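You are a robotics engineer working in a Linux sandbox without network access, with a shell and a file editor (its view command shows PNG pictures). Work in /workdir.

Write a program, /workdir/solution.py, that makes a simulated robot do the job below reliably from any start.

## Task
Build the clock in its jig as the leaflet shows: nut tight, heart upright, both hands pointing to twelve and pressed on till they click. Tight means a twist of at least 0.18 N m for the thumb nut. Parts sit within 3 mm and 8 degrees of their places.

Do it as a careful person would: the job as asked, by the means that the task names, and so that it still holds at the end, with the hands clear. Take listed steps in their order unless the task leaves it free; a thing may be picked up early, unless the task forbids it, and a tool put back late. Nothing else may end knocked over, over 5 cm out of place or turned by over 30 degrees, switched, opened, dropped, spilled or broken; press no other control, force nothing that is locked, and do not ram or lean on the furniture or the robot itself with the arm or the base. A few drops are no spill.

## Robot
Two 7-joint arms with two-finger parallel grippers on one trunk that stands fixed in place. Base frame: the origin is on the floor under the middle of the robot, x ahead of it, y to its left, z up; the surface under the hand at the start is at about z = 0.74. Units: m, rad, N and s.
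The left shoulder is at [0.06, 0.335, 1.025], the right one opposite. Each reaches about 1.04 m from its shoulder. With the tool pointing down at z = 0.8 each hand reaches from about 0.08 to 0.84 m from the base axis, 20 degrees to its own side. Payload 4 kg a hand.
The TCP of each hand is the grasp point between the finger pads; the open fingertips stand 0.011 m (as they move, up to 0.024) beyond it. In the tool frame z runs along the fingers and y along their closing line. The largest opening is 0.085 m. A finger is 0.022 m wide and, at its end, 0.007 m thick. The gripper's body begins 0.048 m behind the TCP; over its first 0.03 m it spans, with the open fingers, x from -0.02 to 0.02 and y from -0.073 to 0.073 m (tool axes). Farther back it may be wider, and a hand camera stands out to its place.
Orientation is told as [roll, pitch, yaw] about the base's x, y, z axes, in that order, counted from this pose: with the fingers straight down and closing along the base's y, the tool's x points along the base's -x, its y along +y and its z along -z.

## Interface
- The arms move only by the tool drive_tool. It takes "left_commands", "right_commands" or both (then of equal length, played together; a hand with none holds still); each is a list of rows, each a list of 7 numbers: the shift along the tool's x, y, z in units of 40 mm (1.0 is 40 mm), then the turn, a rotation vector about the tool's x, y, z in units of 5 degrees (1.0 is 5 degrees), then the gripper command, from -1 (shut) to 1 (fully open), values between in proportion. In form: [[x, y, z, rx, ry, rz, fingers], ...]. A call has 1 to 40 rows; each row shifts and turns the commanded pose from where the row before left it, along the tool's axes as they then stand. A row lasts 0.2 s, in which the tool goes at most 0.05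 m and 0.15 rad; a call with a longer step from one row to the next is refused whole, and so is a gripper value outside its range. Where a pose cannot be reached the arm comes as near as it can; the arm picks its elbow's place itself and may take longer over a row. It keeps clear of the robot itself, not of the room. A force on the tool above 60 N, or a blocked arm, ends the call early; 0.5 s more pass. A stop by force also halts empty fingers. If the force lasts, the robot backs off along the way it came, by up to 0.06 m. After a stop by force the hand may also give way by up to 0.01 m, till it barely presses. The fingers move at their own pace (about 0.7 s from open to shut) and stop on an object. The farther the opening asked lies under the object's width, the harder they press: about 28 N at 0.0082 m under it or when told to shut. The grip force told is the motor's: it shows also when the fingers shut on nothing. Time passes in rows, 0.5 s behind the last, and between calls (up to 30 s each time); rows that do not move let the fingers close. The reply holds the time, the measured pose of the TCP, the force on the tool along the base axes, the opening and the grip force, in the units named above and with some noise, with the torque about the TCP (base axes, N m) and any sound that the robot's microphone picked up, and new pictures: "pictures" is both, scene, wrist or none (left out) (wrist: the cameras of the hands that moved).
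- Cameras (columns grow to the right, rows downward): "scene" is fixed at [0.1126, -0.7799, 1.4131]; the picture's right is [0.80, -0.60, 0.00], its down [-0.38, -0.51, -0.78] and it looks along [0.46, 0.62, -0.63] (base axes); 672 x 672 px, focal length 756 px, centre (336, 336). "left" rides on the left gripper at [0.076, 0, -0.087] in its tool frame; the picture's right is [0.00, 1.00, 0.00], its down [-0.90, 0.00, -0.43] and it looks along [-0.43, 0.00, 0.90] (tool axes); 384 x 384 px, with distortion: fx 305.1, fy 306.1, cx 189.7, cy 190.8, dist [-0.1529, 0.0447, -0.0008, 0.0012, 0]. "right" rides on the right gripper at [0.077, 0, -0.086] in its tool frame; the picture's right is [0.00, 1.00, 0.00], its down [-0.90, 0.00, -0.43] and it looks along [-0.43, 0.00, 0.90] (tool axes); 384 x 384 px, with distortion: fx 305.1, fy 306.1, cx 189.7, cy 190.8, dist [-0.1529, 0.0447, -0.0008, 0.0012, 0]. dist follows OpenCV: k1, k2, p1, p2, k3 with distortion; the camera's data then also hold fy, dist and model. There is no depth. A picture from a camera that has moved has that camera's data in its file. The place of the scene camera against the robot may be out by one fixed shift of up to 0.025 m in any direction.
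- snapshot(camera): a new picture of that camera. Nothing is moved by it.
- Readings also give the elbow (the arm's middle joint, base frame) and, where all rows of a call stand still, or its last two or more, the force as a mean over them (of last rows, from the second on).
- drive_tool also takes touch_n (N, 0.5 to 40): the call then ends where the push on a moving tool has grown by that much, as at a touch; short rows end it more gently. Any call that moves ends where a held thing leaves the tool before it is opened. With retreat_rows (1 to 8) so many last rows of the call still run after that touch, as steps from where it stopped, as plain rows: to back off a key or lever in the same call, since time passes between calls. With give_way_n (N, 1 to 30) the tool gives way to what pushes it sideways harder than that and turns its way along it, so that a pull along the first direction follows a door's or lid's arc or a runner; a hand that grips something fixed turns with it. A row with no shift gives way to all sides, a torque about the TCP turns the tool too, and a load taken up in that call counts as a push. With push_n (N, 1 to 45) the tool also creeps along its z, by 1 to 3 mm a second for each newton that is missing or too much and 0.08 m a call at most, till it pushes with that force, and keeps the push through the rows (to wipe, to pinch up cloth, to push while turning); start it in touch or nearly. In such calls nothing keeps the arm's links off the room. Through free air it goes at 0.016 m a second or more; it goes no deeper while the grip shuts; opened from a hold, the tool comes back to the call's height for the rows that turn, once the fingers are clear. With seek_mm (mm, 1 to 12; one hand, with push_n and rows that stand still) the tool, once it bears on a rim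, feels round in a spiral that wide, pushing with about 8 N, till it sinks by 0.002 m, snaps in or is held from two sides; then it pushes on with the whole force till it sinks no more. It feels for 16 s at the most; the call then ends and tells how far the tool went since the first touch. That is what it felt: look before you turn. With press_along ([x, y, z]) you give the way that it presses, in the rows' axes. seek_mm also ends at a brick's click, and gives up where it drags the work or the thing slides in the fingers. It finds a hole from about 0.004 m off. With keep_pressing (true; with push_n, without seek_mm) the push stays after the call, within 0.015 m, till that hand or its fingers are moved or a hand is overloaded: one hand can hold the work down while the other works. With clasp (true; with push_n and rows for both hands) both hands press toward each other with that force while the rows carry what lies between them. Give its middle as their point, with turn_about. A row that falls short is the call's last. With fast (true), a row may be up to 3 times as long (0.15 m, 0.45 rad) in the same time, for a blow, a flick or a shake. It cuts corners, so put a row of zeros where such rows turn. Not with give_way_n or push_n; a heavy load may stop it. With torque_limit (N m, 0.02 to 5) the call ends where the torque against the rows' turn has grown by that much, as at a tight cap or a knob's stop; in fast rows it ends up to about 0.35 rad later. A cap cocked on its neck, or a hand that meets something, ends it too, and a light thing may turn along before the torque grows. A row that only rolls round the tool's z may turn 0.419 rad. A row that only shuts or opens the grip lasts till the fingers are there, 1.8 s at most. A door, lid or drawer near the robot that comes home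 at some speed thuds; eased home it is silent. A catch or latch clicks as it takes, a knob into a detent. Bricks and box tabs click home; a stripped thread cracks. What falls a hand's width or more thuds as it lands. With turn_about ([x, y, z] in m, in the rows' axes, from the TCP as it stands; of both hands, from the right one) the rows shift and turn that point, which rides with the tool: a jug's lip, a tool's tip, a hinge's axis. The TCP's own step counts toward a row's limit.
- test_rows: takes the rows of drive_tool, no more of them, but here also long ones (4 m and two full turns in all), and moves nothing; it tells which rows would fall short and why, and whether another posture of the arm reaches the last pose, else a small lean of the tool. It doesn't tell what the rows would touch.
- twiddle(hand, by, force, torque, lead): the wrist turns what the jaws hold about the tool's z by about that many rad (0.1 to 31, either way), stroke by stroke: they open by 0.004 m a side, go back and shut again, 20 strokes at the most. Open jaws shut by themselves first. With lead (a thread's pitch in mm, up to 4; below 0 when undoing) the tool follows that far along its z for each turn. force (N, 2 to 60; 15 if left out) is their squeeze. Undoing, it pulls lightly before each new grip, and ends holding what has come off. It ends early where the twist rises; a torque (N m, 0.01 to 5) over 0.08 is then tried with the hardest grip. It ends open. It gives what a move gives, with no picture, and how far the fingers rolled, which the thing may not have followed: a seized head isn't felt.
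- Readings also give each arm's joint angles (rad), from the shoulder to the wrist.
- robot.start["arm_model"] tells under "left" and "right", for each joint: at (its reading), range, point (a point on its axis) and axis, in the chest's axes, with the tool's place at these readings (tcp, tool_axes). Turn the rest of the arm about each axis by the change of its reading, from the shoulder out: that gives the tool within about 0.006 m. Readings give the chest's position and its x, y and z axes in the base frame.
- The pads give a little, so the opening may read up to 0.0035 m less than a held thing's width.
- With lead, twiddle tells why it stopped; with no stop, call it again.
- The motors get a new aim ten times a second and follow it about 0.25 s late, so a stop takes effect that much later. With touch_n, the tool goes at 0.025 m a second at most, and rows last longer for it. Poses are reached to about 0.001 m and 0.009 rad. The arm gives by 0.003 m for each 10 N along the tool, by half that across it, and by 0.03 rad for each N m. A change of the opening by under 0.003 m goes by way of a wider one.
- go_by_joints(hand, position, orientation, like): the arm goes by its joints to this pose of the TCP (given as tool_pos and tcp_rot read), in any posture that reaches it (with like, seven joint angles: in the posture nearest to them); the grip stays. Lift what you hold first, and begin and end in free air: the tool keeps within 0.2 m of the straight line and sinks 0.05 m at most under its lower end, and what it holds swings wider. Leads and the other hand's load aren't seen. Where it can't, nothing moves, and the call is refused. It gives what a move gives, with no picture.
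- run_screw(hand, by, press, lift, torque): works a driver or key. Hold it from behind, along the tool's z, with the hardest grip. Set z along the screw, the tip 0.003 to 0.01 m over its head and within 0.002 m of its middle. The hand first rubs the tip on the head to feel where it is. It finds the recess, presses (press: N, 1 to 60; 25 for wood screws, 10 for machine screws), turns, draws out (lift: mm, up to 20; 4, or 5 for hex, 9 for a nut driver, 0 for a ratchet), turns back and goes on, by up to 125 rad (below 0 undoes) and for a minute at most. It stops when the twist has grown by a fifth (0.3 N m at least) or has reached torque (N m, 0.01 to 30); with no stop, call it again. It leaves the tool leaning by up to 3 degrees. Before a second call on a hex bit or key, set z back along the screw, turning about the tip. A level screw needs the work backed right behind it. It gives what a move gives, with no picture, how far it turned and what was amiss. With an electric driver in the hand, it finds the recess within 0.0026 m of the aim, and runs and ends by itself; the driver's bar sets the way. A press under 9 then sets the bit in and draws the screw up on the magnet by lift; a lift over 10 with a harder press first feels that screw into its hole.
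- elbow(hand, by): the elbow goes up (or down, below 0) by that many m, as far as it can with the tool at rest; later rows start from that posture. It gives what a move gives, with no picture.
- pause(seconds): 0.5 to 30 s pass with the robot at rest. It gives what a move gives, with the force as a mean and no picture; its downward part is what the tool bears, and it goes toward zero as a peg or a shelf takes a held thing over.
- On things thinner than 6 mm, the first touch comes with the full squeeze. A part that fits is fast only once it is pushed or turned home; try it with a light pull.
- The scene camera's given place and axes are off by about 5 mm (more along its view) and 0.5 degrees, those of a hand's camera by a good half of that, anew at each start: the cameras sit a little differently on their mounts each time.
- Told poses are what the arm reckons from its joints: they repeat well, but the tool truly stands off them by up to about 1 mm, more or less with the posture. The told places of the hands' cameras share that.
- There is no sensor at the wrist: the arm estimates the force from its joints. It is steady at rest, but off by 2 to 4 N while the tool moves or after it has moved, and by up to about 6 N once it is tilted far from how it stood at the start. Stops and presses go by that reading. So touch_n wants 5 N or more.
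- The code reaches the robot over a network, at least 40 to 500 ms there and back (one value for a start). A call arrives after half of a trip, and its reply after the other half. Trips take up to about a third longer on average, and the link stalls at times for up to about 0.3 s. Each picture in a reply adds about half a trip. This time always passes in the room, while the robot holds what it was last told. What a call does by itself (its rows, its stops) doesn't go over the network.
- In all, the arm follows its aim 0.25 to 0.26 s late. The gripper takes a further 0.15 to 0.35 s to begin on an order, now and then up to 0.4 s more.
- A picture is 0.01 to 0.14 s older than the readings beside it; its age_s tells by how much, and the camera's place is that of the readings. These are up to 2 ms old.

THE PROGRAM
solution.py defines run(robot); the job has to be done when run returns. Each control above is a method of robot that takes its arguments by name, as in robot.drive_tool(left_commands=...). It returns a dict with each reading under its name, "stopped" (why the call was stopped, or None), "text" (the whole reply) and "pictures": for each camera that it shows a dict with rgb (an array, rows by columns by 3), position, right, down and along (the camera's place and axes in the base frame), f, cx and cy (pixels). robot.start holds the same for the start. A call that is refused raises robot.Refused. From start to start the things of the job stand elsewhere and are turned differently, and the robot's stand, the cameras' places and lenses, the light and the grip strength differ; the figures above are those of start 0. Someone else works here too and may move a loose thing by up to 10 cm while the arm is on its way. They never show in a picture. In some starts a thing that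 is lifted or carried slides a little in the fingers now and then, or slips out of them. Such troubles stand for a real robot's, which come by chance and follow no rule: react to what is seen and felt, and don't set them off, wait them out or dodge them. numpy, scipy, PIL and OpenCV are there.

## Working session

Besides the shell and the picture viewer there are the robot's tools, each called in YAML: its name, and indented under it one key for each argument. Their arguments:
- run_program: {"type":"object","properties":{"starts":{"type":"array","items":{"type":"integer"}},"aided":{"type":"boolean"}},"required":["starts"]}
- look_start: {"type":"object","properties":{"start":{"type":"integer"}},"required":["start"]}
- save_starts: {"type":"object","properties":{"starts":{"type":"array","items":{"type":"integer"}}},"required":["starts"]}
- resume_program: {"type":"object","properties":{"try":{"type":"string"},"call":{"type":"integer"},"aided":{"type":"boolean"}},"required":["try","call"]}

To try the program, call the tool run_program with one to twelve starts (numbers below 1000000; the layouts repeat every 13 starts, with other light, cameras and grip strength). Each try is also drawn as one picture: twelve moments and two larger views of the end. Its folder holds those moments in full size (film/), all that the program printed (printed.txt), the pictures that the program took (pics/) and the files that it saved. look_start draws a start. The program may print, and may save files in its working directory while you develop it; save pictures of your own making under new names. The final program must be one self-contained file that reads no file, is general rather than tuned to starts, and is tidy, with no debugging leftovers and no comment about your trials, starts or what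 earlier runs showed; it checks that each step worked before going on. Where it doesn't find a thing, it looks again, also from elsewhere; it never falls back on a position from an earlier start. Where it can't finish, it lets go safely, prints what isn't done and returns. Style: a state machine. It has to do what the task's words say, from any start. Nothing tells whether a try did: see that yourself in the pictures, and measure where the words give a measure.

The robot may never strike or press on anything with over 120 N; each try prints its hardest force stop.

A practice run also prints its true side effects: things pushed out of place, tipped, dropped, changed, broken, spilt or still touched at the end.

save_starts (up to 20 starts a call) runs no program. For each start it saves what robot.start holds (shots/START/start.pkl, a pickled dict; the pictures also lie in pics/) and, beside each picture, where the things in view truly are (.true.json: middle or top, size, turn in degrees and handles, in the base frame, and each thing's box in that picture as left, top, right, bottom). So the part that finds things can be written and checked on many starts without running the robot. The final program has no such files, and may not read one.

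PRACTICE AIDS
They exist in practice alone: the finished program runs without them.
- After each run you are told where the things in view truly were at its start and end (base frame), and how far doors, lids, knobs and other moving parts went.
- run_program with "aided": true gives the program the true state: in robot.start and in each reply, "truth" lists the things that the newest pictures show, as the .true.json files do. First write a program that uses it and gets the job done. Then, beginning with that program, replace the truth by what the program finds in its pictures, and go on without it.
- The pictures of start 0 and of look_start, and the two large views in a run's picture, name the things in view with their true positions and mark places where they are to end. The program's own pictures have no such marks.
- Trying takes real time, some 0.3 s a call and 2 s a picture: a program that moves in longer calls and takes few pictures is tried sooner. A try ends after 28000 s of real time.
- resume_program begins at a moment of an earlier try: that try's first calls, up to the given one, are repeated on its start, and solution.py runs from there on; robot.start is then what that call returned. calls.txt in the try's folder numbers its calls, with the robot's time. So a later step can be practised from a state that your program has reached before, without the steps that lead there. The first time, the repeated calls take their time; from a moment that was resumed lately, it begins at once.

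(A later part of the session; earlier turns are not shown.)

```bash
cd /workdir && cat src/50_arm.py; sed -n 120,200p dev/wrap.py; cat dev/cfg.py dev/off.py
```

```text
# ---------------------------------------------------------------- the arms
# A stance is [x, y, z, yaw, tilt] of the tool. Its closing line is always level, a tilt above zero
# raises the camera's side, and the yaw is unwrapped so that it follows the last joint.

DOWN = np.diag([-1.0, 1.0, -1.0])
CAMERA = np.array([0.0765, 0, -0.0865])
CAMERA_TILT = 25.5 * DEG        # with this tilt the camera looks straight down
WIDE = 0.085
SHUT = 0.0
EMPTY = np.zeros((0, 3))


class Trouble(Exception):
    """Something did not go as planned."""


def tool_pose(stance):
    x, y, z, yaw, tilt = stance
    c, s, ct, st = math.cos(yaw), math.sin(yaw), math.cos(tilt), math.sin(tilt)
    return np.array([[-c * ct, -s, -c * st, x], [-s * ct, c, -s * st, y], [st, 0, -ct, z], [0, 0, 0, 1]])


def raised(stance, height):
    return stance + np.array([0, 0, height, 0, 0])


def hull_points(x0, x1, y0, y1, z0, z1, spacing):
    """Points on the surface of a box; sizes in mm."""
    axes = [np.linspace(a, b, math.ceil(abs(b - a) / spacing) + 1) for a, b in ((x0, x1), (y0, y1), (z0, z1))]
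    grid = np.stack(np.meshgrid(*axes), -1).reshape(-1, 3)
    return grid[((grid == [x0, y0, z0]) | (grid == [x1, y1, z1])).any(1)] * MM


@cache
def hand_points(opening):
    """Points that wrap the fingers, the gripper's body, the wrist and the camera, in the tool frame."""
    half, tip = opening / 2 / MM, finger_tip(opening) / MM
    finger = np.vstack([hull_points(-11, 11, half, half + 7.5, tip - 12, tip, 6),
                        hull_points(-11, 11, half, half + 14, tip - 36, tip - 14, 11),
                        hull_points(-15, 15, half, half + 30, tip - 56, tip - 37, 15)])
    camera = hull_points(-24, 24, -24, 24, -30, 3, 16) @ spin(-Y * CAMERA_TILT).T + CAMERA
    wrist = [np.c_[ring(48, corners=12), np.full(12, z)] * MM for z in range(-300, -75, 30)]
    return np.vstack([finger, finger * [1, -1, 1], camera, *wrist, hull_points(-20, 20, -73, 73, -78, -48, 20),
                      hull_points(45, 90, -48, 48, -195, -150, 45), hull_points(-75, -45, -25, 25, -150, -100, 25)])


class Arm:
    def __init__(self, robot, side, bench):
        self.robot, self.side, self.bench = robot, side, bench
        self.sign = 1 if side == "left" else -1
        model = robot.start["arm_model"][side]
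        shoulder, elbow, wrist = (np.array(model["point"][joint]) for joint in (1, 3, 5))
        self.shoulder = np.array(robot.start["chest position"]) + shoulder @ np.array(robot.start["chest axes"])
        self.upper, self.fore, self.hand = norm(elbow - shoulder), norm(wrist - elbow), norm(model["tcp"] - wrist)
        self.mount = np.zeros(6)
        self.asked = WIDE
        self.shyness = 0.3 * (side == "left")
        self.load = EMPTY       # points of what is carried, in the tool frame
        self.held = 0.0         # the opening with which it was taken
        self.clicked = False
        self.cramped = False    # whether a move fell short with nothing in its way
        self.read(robot.start)
        self.aim, self.stance, self.doubt = self.tool.copy(), self.actual(), 1.0
        self.home = np.array([0.36, self.sign * 0.52, 1.02, self.sign * 200 * DEG, 0])

    def read(self, reply):
        self.reply = reply
        self.tool = frame(reply[self.side + "_tool_pos"],
                          Rotation.from_euler("xyz", reply[self.side + "_tcp_rot"]).as_matrix() @ DOWN)
        self.opening = reply[self.side + "_opening"]
        self.clicked |= re.search(r"heard:.*(snap|click)", reply.get("text", "")) is not None

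    def actual(self):
        return self.stance_of(self.tool, -self.sign * self.reply[self.side + "_joint angles"][6])

    def stance_of(self, tool, twist=0.0):
        """The stance of a tool pose, with the last joint within half a turn of a twist."""
        yaw, tilt = azimuth(tool[:3, 1]) - 90 * DEG, math.atan2(tool[2, 0], -tool[2, 2])
        middle = azimuth(tool[:3, 3] - self.hand * tool[:3, 2] - self.shoulder) + self.sign * 180 * DEG + twist
        return np.r_[tool[:3, 3], middle + wrap(yaw - middle), tilt]

    def strain(self, stance):
        """How awkward a stance is for the arm: 0 is easy, and from 1 on it is out of reach."""
        tool = tool_pose(stance)
        span = tool[:3, 3] - self.hand * tool[:3, 2] - self.shoulder
        length, bearing = norm(span), azimuth(span)
        spare = self.upper + self.fore - length
        if spare < 0.006 or norm(span[:2]) < 0.24 or tool[0, 3] < 0.22:
            return math.inf
        slope = math.asin(span[2] / length) - math.acos((self.fore ** 2 + length ** 2 - self.upper ** 2) / (2 * self.fore * length))
        ahead = norm(span[:2]) - self.fore * math.cos(slope)    # of the elbow; at 0 the shoulder may flip over
        forearm = math.cos(slope) * heading(bearing) + math.sin(slope) * Z
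        bend = math.acos(np.clip(forearm @ tool[:3, 2], -1, 1))
        droop = (math.sin(slope) * heading(bearing) - math.cos(slope) * Z) @ tool[:3, 2]    # at 0 the wrist may flip over
        twist = stance[3] - bearing - self.sign * 180 * DEG
        swerve = math.asin(np.clip(tool[:3, 2] @ heading(bearing + 90 * DEG) / max(math.sin(bend), 0.5), -1, 1))
        return max(0.0, (0.04 - spare) / 0.034, (0.36 - length) / 0.07, (bend - 90 * DEG) / (22 * DEG), 1 - droop / 0.25,
                   1.2 - ahead / 0.09, (abs(twist) + 0.7 * abs(swerve) - 110 * DEG) / (55 * DEG))

    def points(self, stance, opening=None):
        opening = round(max(self.asked, self.opening) if opening is None else opening, 3)
        return apply(tool_pose(stance), np.vstack([hand_points(opening), self.load]))

    def free(self, stance, margin, most):
        return self.strain(stance) < most and self.bench.headroom(self.points(stance)) >= margin

    def above(self, stance, least):
        """The lowest free stance that is at least so far above another."""
        for height in np.arange(least, 0.15, 0.005):
            if self.bench.headroom(self.points(raised(stance, height))) >= 0.01:
                break
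        return raised(stance, height)

    def drive(self, stances, opening=None, still=0, picture=False, **options):
        """Send the tool through stances, a row each, and then stand still for some rows."""
        if opening is not None:
            self.asked = opening
        grip = float(np.clip(2 * self.asked / WIDE - 1, -1, 1))
        rows, before = [], self.aim.copy()
        for stance in stances:
            step = inverse(self.aim) @ tool_pose(stance)
            rows.append([*map(float, step[:3, 3] / 0.04), *map(float, spin_vector(step[:3, :3]) / (5 * DEG)), grip])
            self.aim, self.stance = tool_pose(stance), np.array(stance)
        rows += [[0.0] * 6 + [grip]] * still
        while rows:
            batch, rows = rows[:40], rows[40:]
            self.read(self.robot.drive_tool(**{self.side + "_commands": batch}, **options,
                                            pictures="wrist" if picture and not rows else "none"))
            if self.reply["stopped"]:
                break
        if len(self.load) and (self.opening < self.held - 5 * MM or "left the tool" in (self.reply["stopped"] or "")):
            self.load = EMPTY
            self.resync()
            raise Trouble("it slipped out of the fingers")
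        miss = self.tool[:3, 3] - self.aim[:3, 3]
        ended = self.reply["stopped"] or "push_n" in options
        short = not ended and norm(miss) > (20 if self.doubt > 1 else 12) * MM
        self.cramped |= short
        if ended or short:
            self.resync()
            return False
        distance = norm(before[:3, 3] - self.aim[:3, 3])
        if distance > 2 * MM:
            # The aim is reckoned from the landings, each a little off it; it is the less sure the longer the way.
            self.doubt = 1 - 1 / (1 + self.doubt + (distance / 0.08) ** 2)
            self.aim[:3, 3] += self.doubt * miss
            self.stance[:3] = self.aim[:3, 3]
        return True

    def resync(self):
        """Take the tool's place as the aim, after a call that ended elsewhere than asked."""
        stance = self.actual()
        turned = norm(spin_vector(self.aim[:3, :3].T @ self.tool[:3, :3])) > 0.02
        self.aim = frame(self.tool[:3, 3], (self.tool if turned else self.aim)[:3, :3])
        self.stance, self.doubt = (stance if turned else np.r_[stance[:3], self.stance[3:]]), 10.0

    def line(self, goal, step=0.03, turn=0.1):
        """Stances on the straight way to a goal, easing in and out."""
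        return eased([self.stance, goal], step, turn)

    def grip(self, opening, picture=False):
        self.drive([], opening, still=1, picture=picture)

    def lower(self, goal, near=2 * MM, step=1.3 * MM):
        """Go down slowly to a stance or to a touch that is felt twice; tells whether it came near the stance."""
        for _ in range(4):
            before = self.tool[2, 3]
            self.drive(self.line(goal, step), touch_n=6)
            if self.tool[2, 3] - goal[2] < near or before - self.tool[2, 3] < 1.5 * MM:
                break
        return self.tool[2, 3] - goal[2] < near

    def circle(self, middle):
        """Go round a stance in a small spiral, out and in again."""
        radii = 1.8 * MM * np.sin(np.linspace(0, math.pi, 20))
        self.drive([middle + np.r_[radius * heading(step * 50 * DEG), 0, 0] for step, radius in enumerate(radii)])

    def press(self, force, **options):
        """Push straight down."""
        self.drive([], still=4, push_n=force, press_along=[float(v) for v in -self.aim[2, :3]], **options)

    def twiddle(self, angle, torque):
        """Turn what lies between the fingers; tells whether the twist rose to the torque, and how far they rolled."""
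        self.read(self.robot.twiddle(hand=self.side, by=angle, force=15, torque=torque))
        self.resync()
        return "rose to the torque" in (self.reply["stopped"] or ""), self.reply["fingers rolled"]

    def rise(self, least, picture=False):
        """Go straight up until the hand and its load are above everything."""
        if not self.drive(self.line(self.above(self.stance, least), 0.012), still=int(picture), picture=picture):
            raise Trouble(f"the {self.side} hand does not come up: {self.reply['stopped']}")

    def route(self, goal):
        """Stances on a way to a goal that stays in reach and low, but above everything."""
        change = goal - self.stance
        share = np.linspace(0, 1, 8 + round(norm(change[:3]) / 0.02 + norm(change[3:]) / 0.25))[:, None]
        direct = self.stance + change * share
        arch = np.minimum(1, 5 * np.minimum(share, 1 - share))
        inward = unit(self.shoulder[:2] + [0.38, 0] - direct[:, :2])
        margin = min(0.008, *(self.bench.headroom(self.points(end)) - 2 * MM for end in (self.stance, goal)))
        most = max(1, self.strain(self.stance) + 0.05)
        apart = np.abs(share - share.T) * len(share)
        for pull in (0, 0.03, 0.07, -0.06, 0.12, 0.2):
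            way = direct + arch * np.c_[inward * pull, np.zeros((len(share), 3))]
            for _ in range(3):
                lack = np.array([margin - self.bench.headroom(self.points(stance)) for stance in way])
                if lack.max() <= 0:
                    break
                way[1:-1, 2] += np.maximum(np.where(lack > 0, lack + 2 * MM, 0) - 0.012 * np.maximum(apart - 1, 0), 0).max(1)[1:-1]
            if all(self.free(stance, margin, most) for stance in way[1:-1]):
                return way
        return None

    def unwind(self):
        """Bring the arm back to its usual posture, high above the table."""
        self.drive(self.line(raised(self.stance, max(0.0, 1.02 - self.stance[2]))))
        bearing, self.cramped = -self.sign * 15 * DEG, False
        for tilt, ahead in itertools.product((50, 35, 65), (0.48, 0.4)):
            tool = tool_pose([*(self.shoulder + ahead * heading(bearing))[:2], 1.08, bearing + math.pi, tilt * DEG])
            try:
                self.read(self.robot.go_by_joints(
                    hand=self.side, position=tool[:3, 3].tolist(), like=[bearing, 0.1, 0.0, 1.9, 0.0, 0.3, 0.0],
                    orientation=Rotation.from_matrix(tool[:3, :3] @ DOWN).as_euler("xyz").tolist()))
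                return self.resync()
            except self.robot.Refused:
                continue
        raise Trouble(f"the {self.side} arm does not get back to its usual posture")

    def travel(self, goal, opening=None, picture=False):
        joints = np.abs(self.reply[self.side + "_joint angles"])
        if self.cramped or joints[0] > 115 * DEG or joints[4] > 90 * DEG + abs(self.stance[4]):
            self.unwind()
        way = self.route(goal)
        if way is None:
            hub = np.r_[self.shoulder[:2] + [0.42, -self.sign * 0.1], 0.96, (self.stance[3] + goal[3]) / 2, 0]
            way = self.route(hub)
            if way is None or not self.drive(eased(way)) or (way := self.route(goal)) is None:
                raise Trouble(f"the {self.side} arm finds no way")
        pace = (0.022, 0.11) if len(self.load) else (0.042, 0.135)
        if not self.drive(eased(way, *pace), opening, still=int(picture), picture=picture):
            raise Trouble(f"the {self.side} arm stopped on its way: {self.reply['stopped']}")
        return self.view() if picture else None

    def view(self):
        return View(self.reply["pictures"][self.side], self.tool, self.opening, self.mount)

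    def viewpoint(self, target, distance, twist=0.0, tilt=CAMERA_TILT):
        """The free stance nearest to the wanted twist and tilt from which the camera looks at a target."""
        ahead = azimuth(target - self.shoulder) + self.sign * 180 * DEG
        changes = itertools.product(range(-120, 121, 15), range(-45, 46, 5), (0, 0.03, 0.07))
        for turn, tip, back in sorted(changes, key=lambda c: abs(c[0]) / 6 + abs(c[1]) + 300 * c[2]):
            stance = np.array([0, 0, 0, ahead + twist + turn * DEG, tilt + tip * DEG])
            sight = CAMERA + spin(-Y * (CAMERA_TILT - 3 * DEG)) @ Z * (distance + back)
            stance[:3] = target - tool_pose(stance)[:3, :3] @ sight
            if self.free(stance, 0.015, 0.85):
                return stance, abs(turn) / 6 + abs(tip) + 300 * back
        return None, math.inf

    def look(self, target, distance, twist=0.0, tilt=CAMERA_TILT):
        stance, _ = self.viewpoint(target, distance, twist, tilt)
        if stance is None:
            raise Trouble(f"the {self.side} arm cannot look at {np.round(target, 2)}")
        return self.travel(stance, None if len(self.load) else WIDE, picture=True)


def eased(way, step=0.03, turn=0.1):
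    """Stances along a way, no more than a step and a turn apart, starting and ending slowly."""
    way = np.array(way)
    legs = np.diff(way, axis=0)
    rows = np.r_[0, np.cumsum(np.maximum(np.linalg.norm(legs[:, :3], axis=1) / step,
                                         np.linalg.norm(legs[:, 3:], axis=1) / turn) + 1e-9)]
    count = math.ceil(rows[-1]) + 2
    pace = np.minimum(np.minimum(np.arange(count) + 0.7, count - 0.3 - np.arange(count)) / 2, 1)
    marks = np.cumsum(pace) / pace.sum() * rows[-1]
    return np.array([np.interp(marks, rows, column) for column in way.T]).T

        out=f(b)
        if name=='plan' and out is State.GRASP:
            m=b.move; print(f"   cost {m.cost:.2f} {m.arm.side} grasp{_st(m.grasp)} put{_st(m.put)} w{m.width*1e3:.1f} op{m.opening*1e3:.1f} final {m.final} {time.process_time()-t:.1f}s")
        if name in('grasp','seat','tighten') and b.move:
            a=b.move.arm; print(f"   opening {a.opening*1e3:.1f} tool-put {np.round((a.tool[:3,3]-b.move.put[:3])*1e3,1) if name!='grasp' else ''}")
        return out
    setattr(Builder,name,g)
def run(robot):
    for s in State:
        if s is not State.DONE: _wrapstate(s.name.lower())
    r=_rec[0]=Rec(robot,RESUME[1] if RESUME else 0)
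    b=_load(f'/workdir/runs/{RESUME[0]}/state_{RESUME[1]:04d}.z',r) if RESUME else Builder(r)
    for a in b.arms: vars(a).setdefault('cramped',False)
    try:
        if HOOK: HOOK(b)
        b.run()
    except Exception: _print(traceback.format_exc()[-900:]); print(traceback.format_exc())
    finally:
        if KEEP: open('log.z','wb').write(zlib.compress(pickle.dumps(r.log),1))
        for k in range(0,len(_tiles),40):
            ims=_tiles[k:k+40]
            while len(ims)%8: ims.append(ims[0]*0)
            cv2.imwrite(f'tiles{k//40}.png',np.vstack([np.hstack(ims[i:i+8]) for i in range(0,len(ims),8)])[...,::-1])
        open('debug.txt','w').write('\n'.join(_out)+'\n')
        _print('\n'.join([l[:150] for l in _out if not l.startswith(('#',' '))][-8:]))
        _print('calls',r.n,'cpu',round(time.process_time()),'built',len(b.bench.built))
SAVE=('choose','seat')
STOP=None
HOOK=None
KEEP=True
import sys,glob,os
sys.path.insert(0,'dev')
_src=''.join(open(f).read() for f in sorted(glob.glob('src/*.py')))
exec(compile(_src,'src','exec'))
_w=open('dev/wrap.py').read().replace('#CONFIG',open('dev/cfg.py').read()).replace("def print(*a): _out.append(' '.join(map(str,a)))","")
exec(compile(_w,'wrap','exec'))
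exec(open('dev/lib.py').read().split('\n',2)[2])
np.set_printoptions(suppress=True,linewidth=170)
def state(run,n): return _load(f'runs/{run}/state_{n:04d}.z',None)
def showmap(b,name='v/a.png',marks=()):
    im=PAL[b.bench.labels].copy()
    for m in marks: cv2.circle(im,tuple(map(int,b.bench.cell(m)))[::-1],6,(255,0,255),2)
    cv2.imwrite(name,im[::-1,::-1,::-1][100:,100:-100])
```

```bash
cd /workdir && ls runs/021_start45 | head -80 | tr '\n' ' '; echo; sed -n 1,140p runs/021_start45/debug.txt | cut -c1-220
```

```text
calls.txt debug.txt film film.png log.z pics printed.txt solution.py state_0023.z state_0035.z state_0047.z state_0053.z state_0054.z state_0062.z state_0071.z state_0079.z state_0098.z state_0106.z state_0114.z state_0133.z state_0141.z state_0149.z state_0168.z state_0176.z state_0184.z state_0203.z state_0211.z state_0220.z state_0239.z state_0247.z state_0258.z state_0277.z state_0285.z state_0293.z state_0314.z state_0321.z state_0330.z state_0334.z state_0355.z state_0363.z state_0367.z state_0375.z state_0382.z state_0390.z state_0394.z state_0402.z state_0406.z state_0414.z state_0418.z state_0426.z state_0433.z state_0443.z state_0448.z state_0456.z state_0461.z state_0469.z state_0474.z state_0482.z state_0487.z state_0495.z state_0500.z state_0509.z state_0514.z state_0525.z state_0529.z state_0539.z state_0543.z state_0546.z tiles0.png tiles1.png tiles2.png tiles3.png tiles4.png tiles5.png 
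#0 t0 survey  (0)
#10 t35.6 calibrate  (44)
   #16 fit BOARD (628.7,49.4,738.7 yaw0.6 lean0.0) ag 0.94 d[ 0.7 -0.6 -1.3] w[ 0.   0.  -1.4] mount[-0.5 -0.4  6.2  1.1  4.8 -7.3]
   #21 fit PLAIN_DIAL (492.8,-523.2,739.3 yaw-0.5 lean0.0) ag 0.94 d[-3.2 -1.2 -0.7] w[0. 0. 0.] mount[-1.  -1.1 -1.9 -6.9 10.5 -9.9]
   #21 fit DIAL (492.8,-523.2,739.1 yaw30.1 lean0.0) ag 0.94 d[-0.   0.  -0.1] w[ 0.   0.  -0.4] mount[ -1.1  -1.   -1.8  -6.8  11.1 -11.3]
#21 t81.0 find_jig  (94)
   #23 fit JIG (615.4,-278.6,739.2 yaw0.9 lean0.0) ag 0.78 d[-0.6 -0.6 -0.8] w[ 0.   0.  -1.1]
   #23 fit JIG (615.4,-278.6,739.2 yaw-179.1 lean0.0) ag 0.74 d[-0.6 -0.6 -0.8] w[ 0.   0.  -1.1]
   #23 fit LEAFLET (807.6,-274.2,739.2 yaw-0.1 lean60.0) ag 0.27 d[-1.8  1.3  0. ] w[-0. -0. -1.]
#23 t88.0 locate purple peg at 8 (103)
   #25 search purple peg at 8 (707.4,-298.1,740.0 yaw0.3 lean0.0) iou 0.93 ag 0.67 paint True 0.9s
#25 t95.0 plan purple peg at 8 (114)
   cost 0.33 right grasp[707.4,-298.1,774.3,-180,0] put[650.0,-460.0,774.3,-180,0] w19.8 op28.8 final False 0.8s
#25 t95.0 grasp purple peg at 8 (116)
   #26 fit purple (707.0,-299.0,740.0 yaw0.3 lean0.0) ag 0.91 d[-0.4 -0.9  0. ] w[0. 0. 0.]
   #28 fit purple (707.3,-298.8,739.9 yaw0.4 lean0.0) ag 0.87 d[0.2 0.8 0. ] w[0. 0. 0.]
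   opening 19.5 tool-put 
#29 t107.9 set_down purple peg at 8 (130)
   #30 hold d[0.1 0.2 0.4] w[0.  0.2 0. ] lean 0 ag 0.93 0.5s 
#33 t122.9 locate purple peg at 8 (151)
   #35 search purple peg at 8 (650.9,-459.3,740.0 yaw-0.3 lean0.0) iou 0.95 ag 0.77 paint True 0.4s
#35 t127.5 plan purple peg at 8 (157)
#35 t127.5 locate movement (157)
   #37 search movement (575.8,-92.8,740.0 yaw-4.1 lean0.0) iou 0.88 ag 0.66 paint True 3.1s
#37 t134.2 plan movement (169)
   cost 0.02 right grasp[575.8,-92.8,761.8,-184,0] put[615.4,-278.6,771.0,-179,0] w56.0 op65.0 final True 0.1s
#37 t134.2 grasp movement (170)
   #38 fit MOVEMENT (575.1,-93.7,740.0 yaw-4.9 lean0.0) ag 0.06 d[-0.7 -0.9  0. ] w[ 0.  -0.  -0.7]
the movement is no longer where it was
   opening 65.1 tool-put 
#38 t139.7 locate movement (175)
   #41 search movement (483.1,-105.8,740.0 yaw-0.7 lean0.0) iou 0.87 ag 0.77 paint True 3.1s
#41 t146.7 plan movement (188)
   cost 0.02 right grasp[483.1,-105.8,761.8,-181,0] put[615.4,-278.6,771.0,-179,0] w56.0 op65.0 final True 0.1s
#41 t146.7 grasp movement (188)
   #42 fit MOVEMENT (483.2,-105.9,739.8 yaw-0.7 lean0.0) ag 0.83 d[ 0.1 -0.1 -0.2] w[ 0. -0. -0.]
   #44 fit MOVEMENT (483.4,-104.8,740.1 yaw-0.3 lean0.3) ag 0.80 d[0.2 0.6 0. ] w[-0.   0.   0.2]
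   opening 56.2 tool-put 
#45 t161.8 align movement (205)
   #46 hold d[-0.5 -0.2  0.6] w[-0.   0.5  0. ] lean 1 ag 0.78 0.5s 
   #46 fit JIG (615.5,-278.4,739.4 yaw0.9 lean0.0) ag 0.77 d[0.1 0.2 0.2] w[0. 0. 0.]
#47 t167.1 seat movement (215)
   #48 t174.9 drive_tool {'touch_n': 6} [ 615.5 -279.   772.2] F [-0.3, 1.3, 1.6] op 0.0562 stopped in row 33 (right): TOUCH
   #49 t176.4 drive_tool {'push_n': 8} [ 615.5 -278.9  772.1] F [-2.7, 1.1, 8.2] op 0.0562 
   opening 56.2 tool-put [-0.3  0.3 -0. ]
#49 t176.4 check movement (228)
   #53 fit MOVEMENT (615.4,-278.5,749.5 yaw1.2 lean0.0) ag 0.75 d[-0.   0.1  0.3] w[0.  0.  0.2]
#53 t186.0 locate teal peg at 5 (240)
#54 t189.4 locate dial (245)
   #56 search dial (492.6,-523.0,739.3 yaw30.1 lean0.0) ag 0.92 0.2s
#56 t194.9 plan dial (252)
   cost 0.12 right grasp[492.6,-523.0,773.5,-210,0] put[615.4,-278.5,799.7,-239,0] w41.9 op50.9 final True 0.2s
#56 t194.9 grasp dial (253)
   #57 fit DIAL (492.9,-522.6,739.1 yaw30.2 lean0.0) ag 0.99 d[ 0.2  0.4 -0.2] w[0.  0.  0.1]
   #59 fit DIAL (494.2,-521.1,739.1 yaw31.9 lean0.2) ag 0.98 d[0.7 0.6 0. ] w[ 0.  -0.   1.7]
   opening 37.4 tool-put 
#60 t205.1 align dial (268)
   #61 hold d[-0.1  0.  -0.5] w[ 0.  -0.2 -0.2] lean 0 ag 0.57 1.2s 
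#62 t211.9 seat dial (282)
   #64 t222.9 drive_tool {'touch_n': 6} [ 615.3 -278.8  805.1] F [0.2, 0.3, 3.5] op 0.0374 stopped in row 6 (right): TOUCH
   #65 t224.9 drive_tool {'touch_n': 6} [ 615.  -278.7  804.9] F [0.8, 0.2, 1.2] op 0.0374 stopped in row 6 (right): TOUCH
   #66 t226.5 drive_tool {'push_n': 8} [ 615.3 -278.7  805. ] F [-1.0, -0.2, 6.4] op 0.0374 
   #67 t243.4 drive_tool {'push_n': 10, 'seek_mm': 4} [ 617.5 -280.8  804.7] F [-11.3, 10.2, 8.8] op 0.0374 the right tool went since the first touch: [0.0023, -0.0019, -0.0004]
   #68 t244.9 drive_tool {'push_n': 8} [ 617.5 -281.2  804.8] F [-8.9, 9.4, 4.9] op 0.0374 
   opening 37.4 tool-put [  8.1 -10.2  48.8]
#69 t246.9 align dial (344)
   #70 hold d[-1.1  0.1  0.3] w[  0.5  -6.6 -11.9] lean 6 ag 0.66 1.2s 
#71 t251.5 seat dial (354)
   #72 t253.8 drive_tool {'touch_n': 6} [ 614.6 -276.3  853.9] F [0.0, 0.9, 2.3] op 0.0374 stopped in row 6 (right): TOUCH
   #73 t255.6 drive_tool {'touch_n': 6} [ 614.7 -276.4  853.9] F [-0.3, 0.9, 2.3] op 0.0374 stopped in row 5 (right): TOUCH
   #74 t257.2 drive_tool {'push_n': 8} [ 614.7 -276.3  853.8] F [-2.2, 0.9, 7.0] op 0.0374 
   #75 t274.1 drive_tool {'push_n': 10, 'seek_mm': 4} [ 613.4 -277.7  851.2] F [0.3, 2.5, 6.6] op 0.0374 the right tool went since the first touch: [-0.0013, -0.0013, -0.0025]
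   #76 t275.6 drive_tool {'push_n': 8} [ 613.5 -278.   851.2] F [0.5, 2.7, 5.5] op 0.0374 
   opening 37.4 tool-put [-0.4 -3.1 68.3]
#77 t277.1 align dial (402)
   #78 hold d[ 0.3  0.1 -0.3] w[ 0.   0.6 -0. ] lean 0 ag 0.66 1.3s 
#79 t281.4 seat dial (411)
   #80 t284.3 drive_tool {'touch_n': 6} [ 614.3 -276.6  852.1] F [0.1, 1.6, -1.3] op 0.0374 stopped in row 9 (right): TOUCH
   #81 t286.2 drive_tool {'touch_n': 6} [ 614.6 -276.5  852. ] F [-0.2, 1.4, 0.8] op 0.0374 stopped in row 6 (right): TOUCH
   #82 t287.7 drive_tool {'push_n': 8} [ 615.1 -276.1  851.7] F [-1.6, 1.3, 6.3] op 0.0374 
   #83 t304.6 drive_tool {'push_n': 10, 'seek_mm': 4} [ 615.  -275.2  851.5] F [-0.6, 1.5, 7.1] op 0.0374 the right tool went since the first touch: [-0.0001, 0.0011, -0.0003]
   #84 t306.1 drive_tool {'push_n': 8} [ 615.1 -275.5  851.5] F [-0.8, 1.3, 6.5] op 0.0374 
SEAT dial: it does not go into its seat
#85 t307.7 recover dial (456)
#86 t309.0 set_down dial (459)
   #87 hold d[ 0.6 -0.1  0.1] w[-0.   0.9  0. ] lean 1 ag 0.65 1.1s 
#90 t322.4 locate dial (480)
   #92 search dial (460.2,-499.6,739.0 yaw38.1 lean0.0) ag 0.96 0.2s
#92 t327.1 plan dial (486)
   cost 0.10 right grasp[460.2,-499.6,773.2,-195,0] put[615.4,-278.5,799.7,-232,0] w41.9 op50.9 final True 0.2s
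#92 t327.1 grasp dial (486)
   #93 fit DIAL (460.6,-499.2,738.9 yaw38.2 lean0.0) ag 0.99 d[ 0.4  0.4 -0.1] w[0. 0. 0.]
   #95 fit DIAL (460.6,-498.8,738.9 yaw38.3 lean0.2) ag 0.95 d[0.1 0.6 0. ] w[0.  0.  0.2]
   opening 40.6 tool-put 
#96 t337.2 align dial (498)
   #97 hold d[-0.2 -0.  -0.1] w[-0.  -0.3 -0.1] lean 1 ag 0.96 1.2s 
#98 t343.9 seat dial (510)
   #99 t346.7 drive_tool {'touch_n': 6} [ 615.6 -279.2  851.8] F [0.6, 1.0, -0.3] op 0.0406 stopped in row 8 (right): TOUCH
   #100 t348.6 drive_tool {'touch_n': 6} [ 615.7 -279.   850.9] F [0.6, 0.7, -0.3] op 0.0406 stopped in row 6 (right): TOUCH
   #101 t350.1 drive_tool {'push_n': 8} [ 615.9 -279.   850.8] F [-1.0, 1.4, 6.9] op 0.0406 
   #102 t367.0 drive_tool {'push_n': 10, 'seek_mm': 4} [ 615.2 -278.1  850.4] F [-0.8, 1.0, 6.5] op 0.0402 the right tool went since the first touch: [-0.001, 0.001, -0.0002]
   #103 t368.6 drive_tool {'push_n': 8} [ 615.2 -278.4  850.5] F [-0.5, 0.9, 5.4] op 0.0402 
   opening 40.2 tool-put [-0.9 -0.1 67.7]
#104 t370.1 align dial (552)
   #105 hold d[ 0.9 -0.1 -0.2] w[ 0.   4.1 -1. ] lean 4 ag 0.91 1.2s 
#106 t374.2 seat dial (560)
   #107 t377.0 drive_tool {'touch_n': 6} [ 616.8 -280.1  851.6] F [-0.5, 1.9, 2.9] op 0.0402 stopped in row 8 (right): TOUCH
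   #108 t378.9 drive_tool {'touch_n': 6} [ 616.9 -279.9  851.6] F [-0.5, 2.1, 2.7] op 0.0402 stopped in row 6 (right): TOUCH
   #109 t380.4 drive_tool {'push_n': 8} [ 616.9 -280.   851.5] F [-1.1, 2.2, 6.9] op 0.0402 
   #110 t397.3 drive_tool {'push_n': 10, 'seek_mm': 4} [ 616.5 -279.4  851.4] F [-1.1, 2.8, 7.5] op 0.0402 the right tool went since the first touch: [-0.0001, 0.0008, 0.0003]
   #111 t398.8 drive_tool {'push_n': 8} [ 616.4 -280.4  852. ] F [-1.0, 2.9, 5.8] op 0.0402 
   opening 40.2 tool-put [ 0.5 -0.9 68.6]
#112 t400.4 align dial (600)
   #113 hold d[-0.2  0.1  0.1] w[-0.   0.6 -0. ] lean 0 ag 0.97 1.2s 
#114 t404.6 seat dial (608)
   #115 t407.2 drive_tool {'touch_n': 6} [ 616.3 -280.7  851.7] F [-0.1, 1.5, 0.0] op 0.0402 stopped in row 8 (right): TOUCH
   #116 t409.0 drive_tool {'touch_n': 6} [ 616.7 -280.5  851.7] F [-0.8, 1.7, 2.0] op 0.0402 stopped in row 5 (right): TOUCH
   #117 t410.5 drive_tool {'push_n': 8} [ 617.2 -280.3  851.5] F [-2.0, 1.7, 6.2] op 0.0402 
   #118 t427.5 drive_tool {'push_n': 10, 'seek_mm': 4} [ 617.5 -279.7  851.7] F [-2.9, 1.4, 6.2] op 0.0402 the right tool went since the first touch: [0.0003, 0.0006, 0.0003]
   #119 t429.0 drive_tool {'push_n': 8} [ 617.7 -279.8  851.8] F [-2.5, 1.6, 5.7] op 0.0402 
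SEAT dial: it does not go into its seat
#120 t430.5 recover dial (646)
#121 t431.8 set_down dial (648)
   #122 hold d[ 0.3 -0.1 -0.1] w[-0.  -0.1 -0.2] lean 0 ag 0.96 0.9s 
#125 t444.7 locate dial (666)
   #127 search dial (461.1,-501.1,739.2 yaw25.4 lean0.0) ag 0.97 0.2s
#127 t449.5 plan dial (672)
   cost 0.08 right grasp[461.1,-501.1,773.4,-195,0] put[615.4,-278.5,799.7,-219,0] w41.9 op50.9 final True 0.2s
#127 t449.5 grasp dial (672)
   #128 fit DIAL (461.0,-500.4,738.8 yaw25.4 lean0.0) ag 1.00 d[-0.1  0.7 -0.4] w[0. 0. 0.]
   #130 fit DIAL (461.0,-500.2,738.7 yaw25.2 lean0.2) ag 0.96 d[-0.2  0.8  0. ] w[-0.  -0.  -0.7]
   opening 40.6 tool-put 
#131 t459.8 align dial (684)
   #132 hold d[ 0.1  0.2 -0.3] w[-0.  0. -0.] lean 0 ag 0.97 1.1s 
#133 t466.6 seat dial (695)
   #134 t469.5 drive_tool {'touch_n': 6} [ 614.9 -278.3  850.9] F [-0.2, 1.2, 0.6] op 0.0406 stopped in row 9 (right): TOUCH
   #135 t471.4 drive_tool {'touch_n': 6} [ 615.6 -278.2  851. ] F [-0.7, 1.1, 2.2] op 0.0406 stopped in row 6 (right): TOUCH
   #136 t472.9 drive_tool {'push_n': 8} [ 615.6 -278.2  850.9] F [-1.6, 1.4, 6.7] op 0.0406 
   #137 t489.8 drive_tool {'push_n': 10, 'seek_mm': 4} [ 614.2 -276.4  850.4] F [-3.4, -0.2, 7.1] op 0.0406 the right tool went since the first touch: [-0.0017, 0.0016, -0.0003]
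   #138 t491.3 drive_tool {'push_n': 8} [ 614.2 -276.5  850.4] F [-3.4, -0.1, 6.9] op 0.0406 
```

```bash
cd /workdir && sed -n '141,$p' runs/021_start45/debug.txt | grep -n -E "^#|^[A-Za-z]|hold d|fit MOVEMENT|fit HOUR|fit MINUTE|heard|search (hour|minute)" | cut -c1-170 | sed -n 1,110p
```

```text
2:#139 t492.8 align dial (739)
3:   #140 hold d[ 0.3 -0.1 -0.5] w[0.  3.1 0.6] lean 3 ag 0.89 1.2s 
4:#141 t497.0 seat dial (747)
11:#147 t523.2 align dial (790)
12:   #148 hold d[-0.1  0.1  0.4] w[0.  0.4 0.1] lean 0 ag 0.97 1.1s 
13:#149 t527.3 seat dial (798)
19:SEAT dial: it does not go into its seat
20:#155 t553.5 recover dial (837)
21:#156 t554.9 set_down dial (839)
22:   #157 hold d[-0.1 -0.2 -0.3] w[ 0.  -0.1  0. ] lean 0 ag 0.96 1.4s 
23:#160 t568.2 locate dial (860)
25:#162 t573.5 plan dial (866)
27:#162 t573.5 grasp dial (866)
31:#166 t583.9 align dial (880)
32:   #167 hold d[-0.1  0.   0.4] w[ 0. -0.  0.] lean 0 ag 0.99 1.2s 
33:#168 t590.5 seat dial (893)
40:#174 t616.6 align dial (942)
41:   #175 hold d[-0.2 -0.1 -0. ] w[-0.  0. -0.] lean 0 ag 0.99 0.9s 
42:#176 t620.5 seat dial (951)
49:#182 t646.5 align dial (1020)
50:   #183 hold d[ 0.5  0.2 -0.1] w[-0.   0.2  0.1] lean 0 ag 1.00 1.0s 
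51:#184 t650.5 seat dial (1034)
57:SEAT dial: it does not go into its seat
58:#190 t676.6 recover dial (1109)
59:#191 t677.9 set_down dial (1113)
60:   #192 hold d[-0.4 -0.2  0.1] w[ 0.  -0.1  0. ] lean 0 ag 0.97 1.1s 
61:#195 t690.7 locate dial (1149)
63:#197 t695.9 plan dial (1160)
65:#197 t695.9 grasp dial (1161)
69:#201 t706.0 align dial (1188)
70:   #202 hold d[0.1 0.1 0.4] w[-0.   0.3 -0.1] lean 0 ag 0.99 1.0s 
71:#203 t712.4 seat dial (1215)
78:#209 t733.3 align dial (1284)
79:   #210 hold d[-1.   0.2 -0.8] w[-0.  -4.3 -1.1] lean 5 ag 0.93 1.0s 
80:#211 t737.3 seat dial (1299)
88:#218 t760.7 align dial (1376)
89:   #219 hold d[ 1.  -0.3  0.3] w[  0.5   4.5 -12.7] lean 5 ag 0.98 1.3s 
90:#220 t765.4 seat dial (1395)
96:SEAT dial: it does not go into its seat
97:#226 t782.3 recover dial (1453)
98:#227 t783.7 set_down dial (1458)
99:   #228 hold d[ 0.1 -0.3 -0. ] w[-0.  -1.  -0.3] lean 1 ag 0.98 1.7s 
100:#231 t797.0 locate dial (1499)
102:#233 t802.3 plan dial (1509)
104:#233 t802.3 grasp dial (1510)
108:#237 t812.5 align dial (1524)
109:   #238 hold d[-0.3 -0.   0.5] w[-0.  -0.1 -0.2] lean 0 ag 0.99 1.7s 
110:#239 t819.6 seat dial (1538)
117:#245 t841.8 align dial (1582)
118:   #246 hold d[-0.   0.  -1.5] w[-0.   0.   0.4] lean 0 ag 0.59 1.2s 
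119:#247 t846.0 seat dial (1593)
129:#256 t880.8 align dial (1667)
130:   #257 hold d[-0.3 -0.   0.4] w[ 0.  -1.4 -0.1] lean 1 ag 0.54 0.9s 
131:#258 t884.7 seat dial (1678)
137:SEAT dial: it does not go into its seat
138:#264 t904.2 recover dial (1735)
139:#265 t905.5 set_down dial (1739)
140:   #266 hold d[-0.7 -0.2 -0.2] w[ 0.  -2.5 -0.1] lean 3 ag 0.52 1.1s 
141:#269 t917.8 locate dial (1767)
143:#271 t923.0 plan dial (1774)
145:#271 t923.0 grasp dial (1774)
149:#275 t933.3 align dial (1789)
150:   #276 hold d[ 0.  -0.  -0.2] w[0.  0.1 0.1] lean 0 ag 0.99 1.1s 
151:#277 t939.9 seat dial (1803)
158:#283 t958.2 align dial (1838)
159:   #284 hold d[-0.8  0.1 -0.4] w[-0.  -3.8  0.2] lean 4 ag 0.98 1.3s 
160:#285 t962.5 seat dial (1848)
167:#291 t979.4 align dial (1877)
168:   #292 hold d[ 0.1 -0.1 -0.1] w[ 0.  -0.1 -0. ] lean 1 ag 0.99 0.8s 
169:#293 t983.2 seat dial (1884)
177:SEAT dial: it does not go into its seat
178:#301 t1009.3 recover dial (1938)
179:#302 t1010.6 set_down dial (1940)
180:   #303 hold d[-0.2  0.2  0.4] w[ 0.  -1.7 -0.2] lean 2 ag 0.99 0.9s 
181:#306 t1023.0 locate dial (1965)
183:#308 t1028.1 plan dial (1973)
185:#308 t1028.1 grasp dial (1973)
189:#312 t1038.5 align dial (1989)
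190:   #313 hold d[0.1 0.2 0.2] w[ 0.  -0.  -0.2] lean 0 ag 0.99 1.6s 
191:#314 t1045.5 seat dial (2002)
195:#317 t1059.0 check dial (2025)
197:#321 t1068.8 locate thumb nut (2040)
199:#323 t1074.8 plan thumb nut (2048)
201:#323 t1074.8 grasp thumb nut (2048)
205:#328 t1093.1 align thumb nut (2069)
206:   #329 hold d[-0.6  0.4  0.8] w[-0.  -0.2  0. ] lean 0 ag 0.88 0.2s 
208:#330 t1099.8 seat thumb nut (2081)
212:#332 t1108.7 check thumb nut (2096)
215:#334 t1112.5 tighten thumb nut (2102)
224:#355 t1408.0 locate square peg at 3 (2692)
226:#357 t1416.0 plan square peg at 3 (2703)
228:#357 t1416.0 grasp square peg at 3 (2703)
232:#361 t1426.8 align square peg at 3 (2715)
233:   #362 hold d[-0.2 -0.7 -0.5] w[-0.  -1.2  0. ] lean 1 ag 1.00 0.4s 
235:#363 t1435.6 seat square peg at 3 (2730)
239:#365 t1443.9 check square peg at 3 (2742)
242:#367 t1447.8 locate square peg at 6 (2747)
244:#369 t1454.5 plan square peg at 6 (2756)
246:#369 t1454.5 grasp square peg at 6 (2756)
250:#373 t1464.0 align square peg at 6 (2768)
251:   #374 hold d[-0.3 -0.5  0.3] w[ 0.  2. -0.] lean 2 ag 0.99 0.4s 
253:#375 t1469.6 seat square peg at 6 (2778)
260:#380 t1486.1 check square peg at 6 (2804)
263:#382 t1490.4 locate square peg at 9 (2809)
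265:#384 t1495.5 plan square peg at 9 (2817)
267:#384 t1495.5 grasp square peg at 9 (2817)
271:#388 t1507.4 align square peg at 9 (2831)
272:   #389 hold d[-0.2 -0.3  0.7] w[-0.   2.7 -0. ] lean 3 ag 0.93 0.4s 
274:#390 t1512.7 seat square peg at 9 (2840)
278:#392 t1523.3 check square peg at 9 (2857)
```

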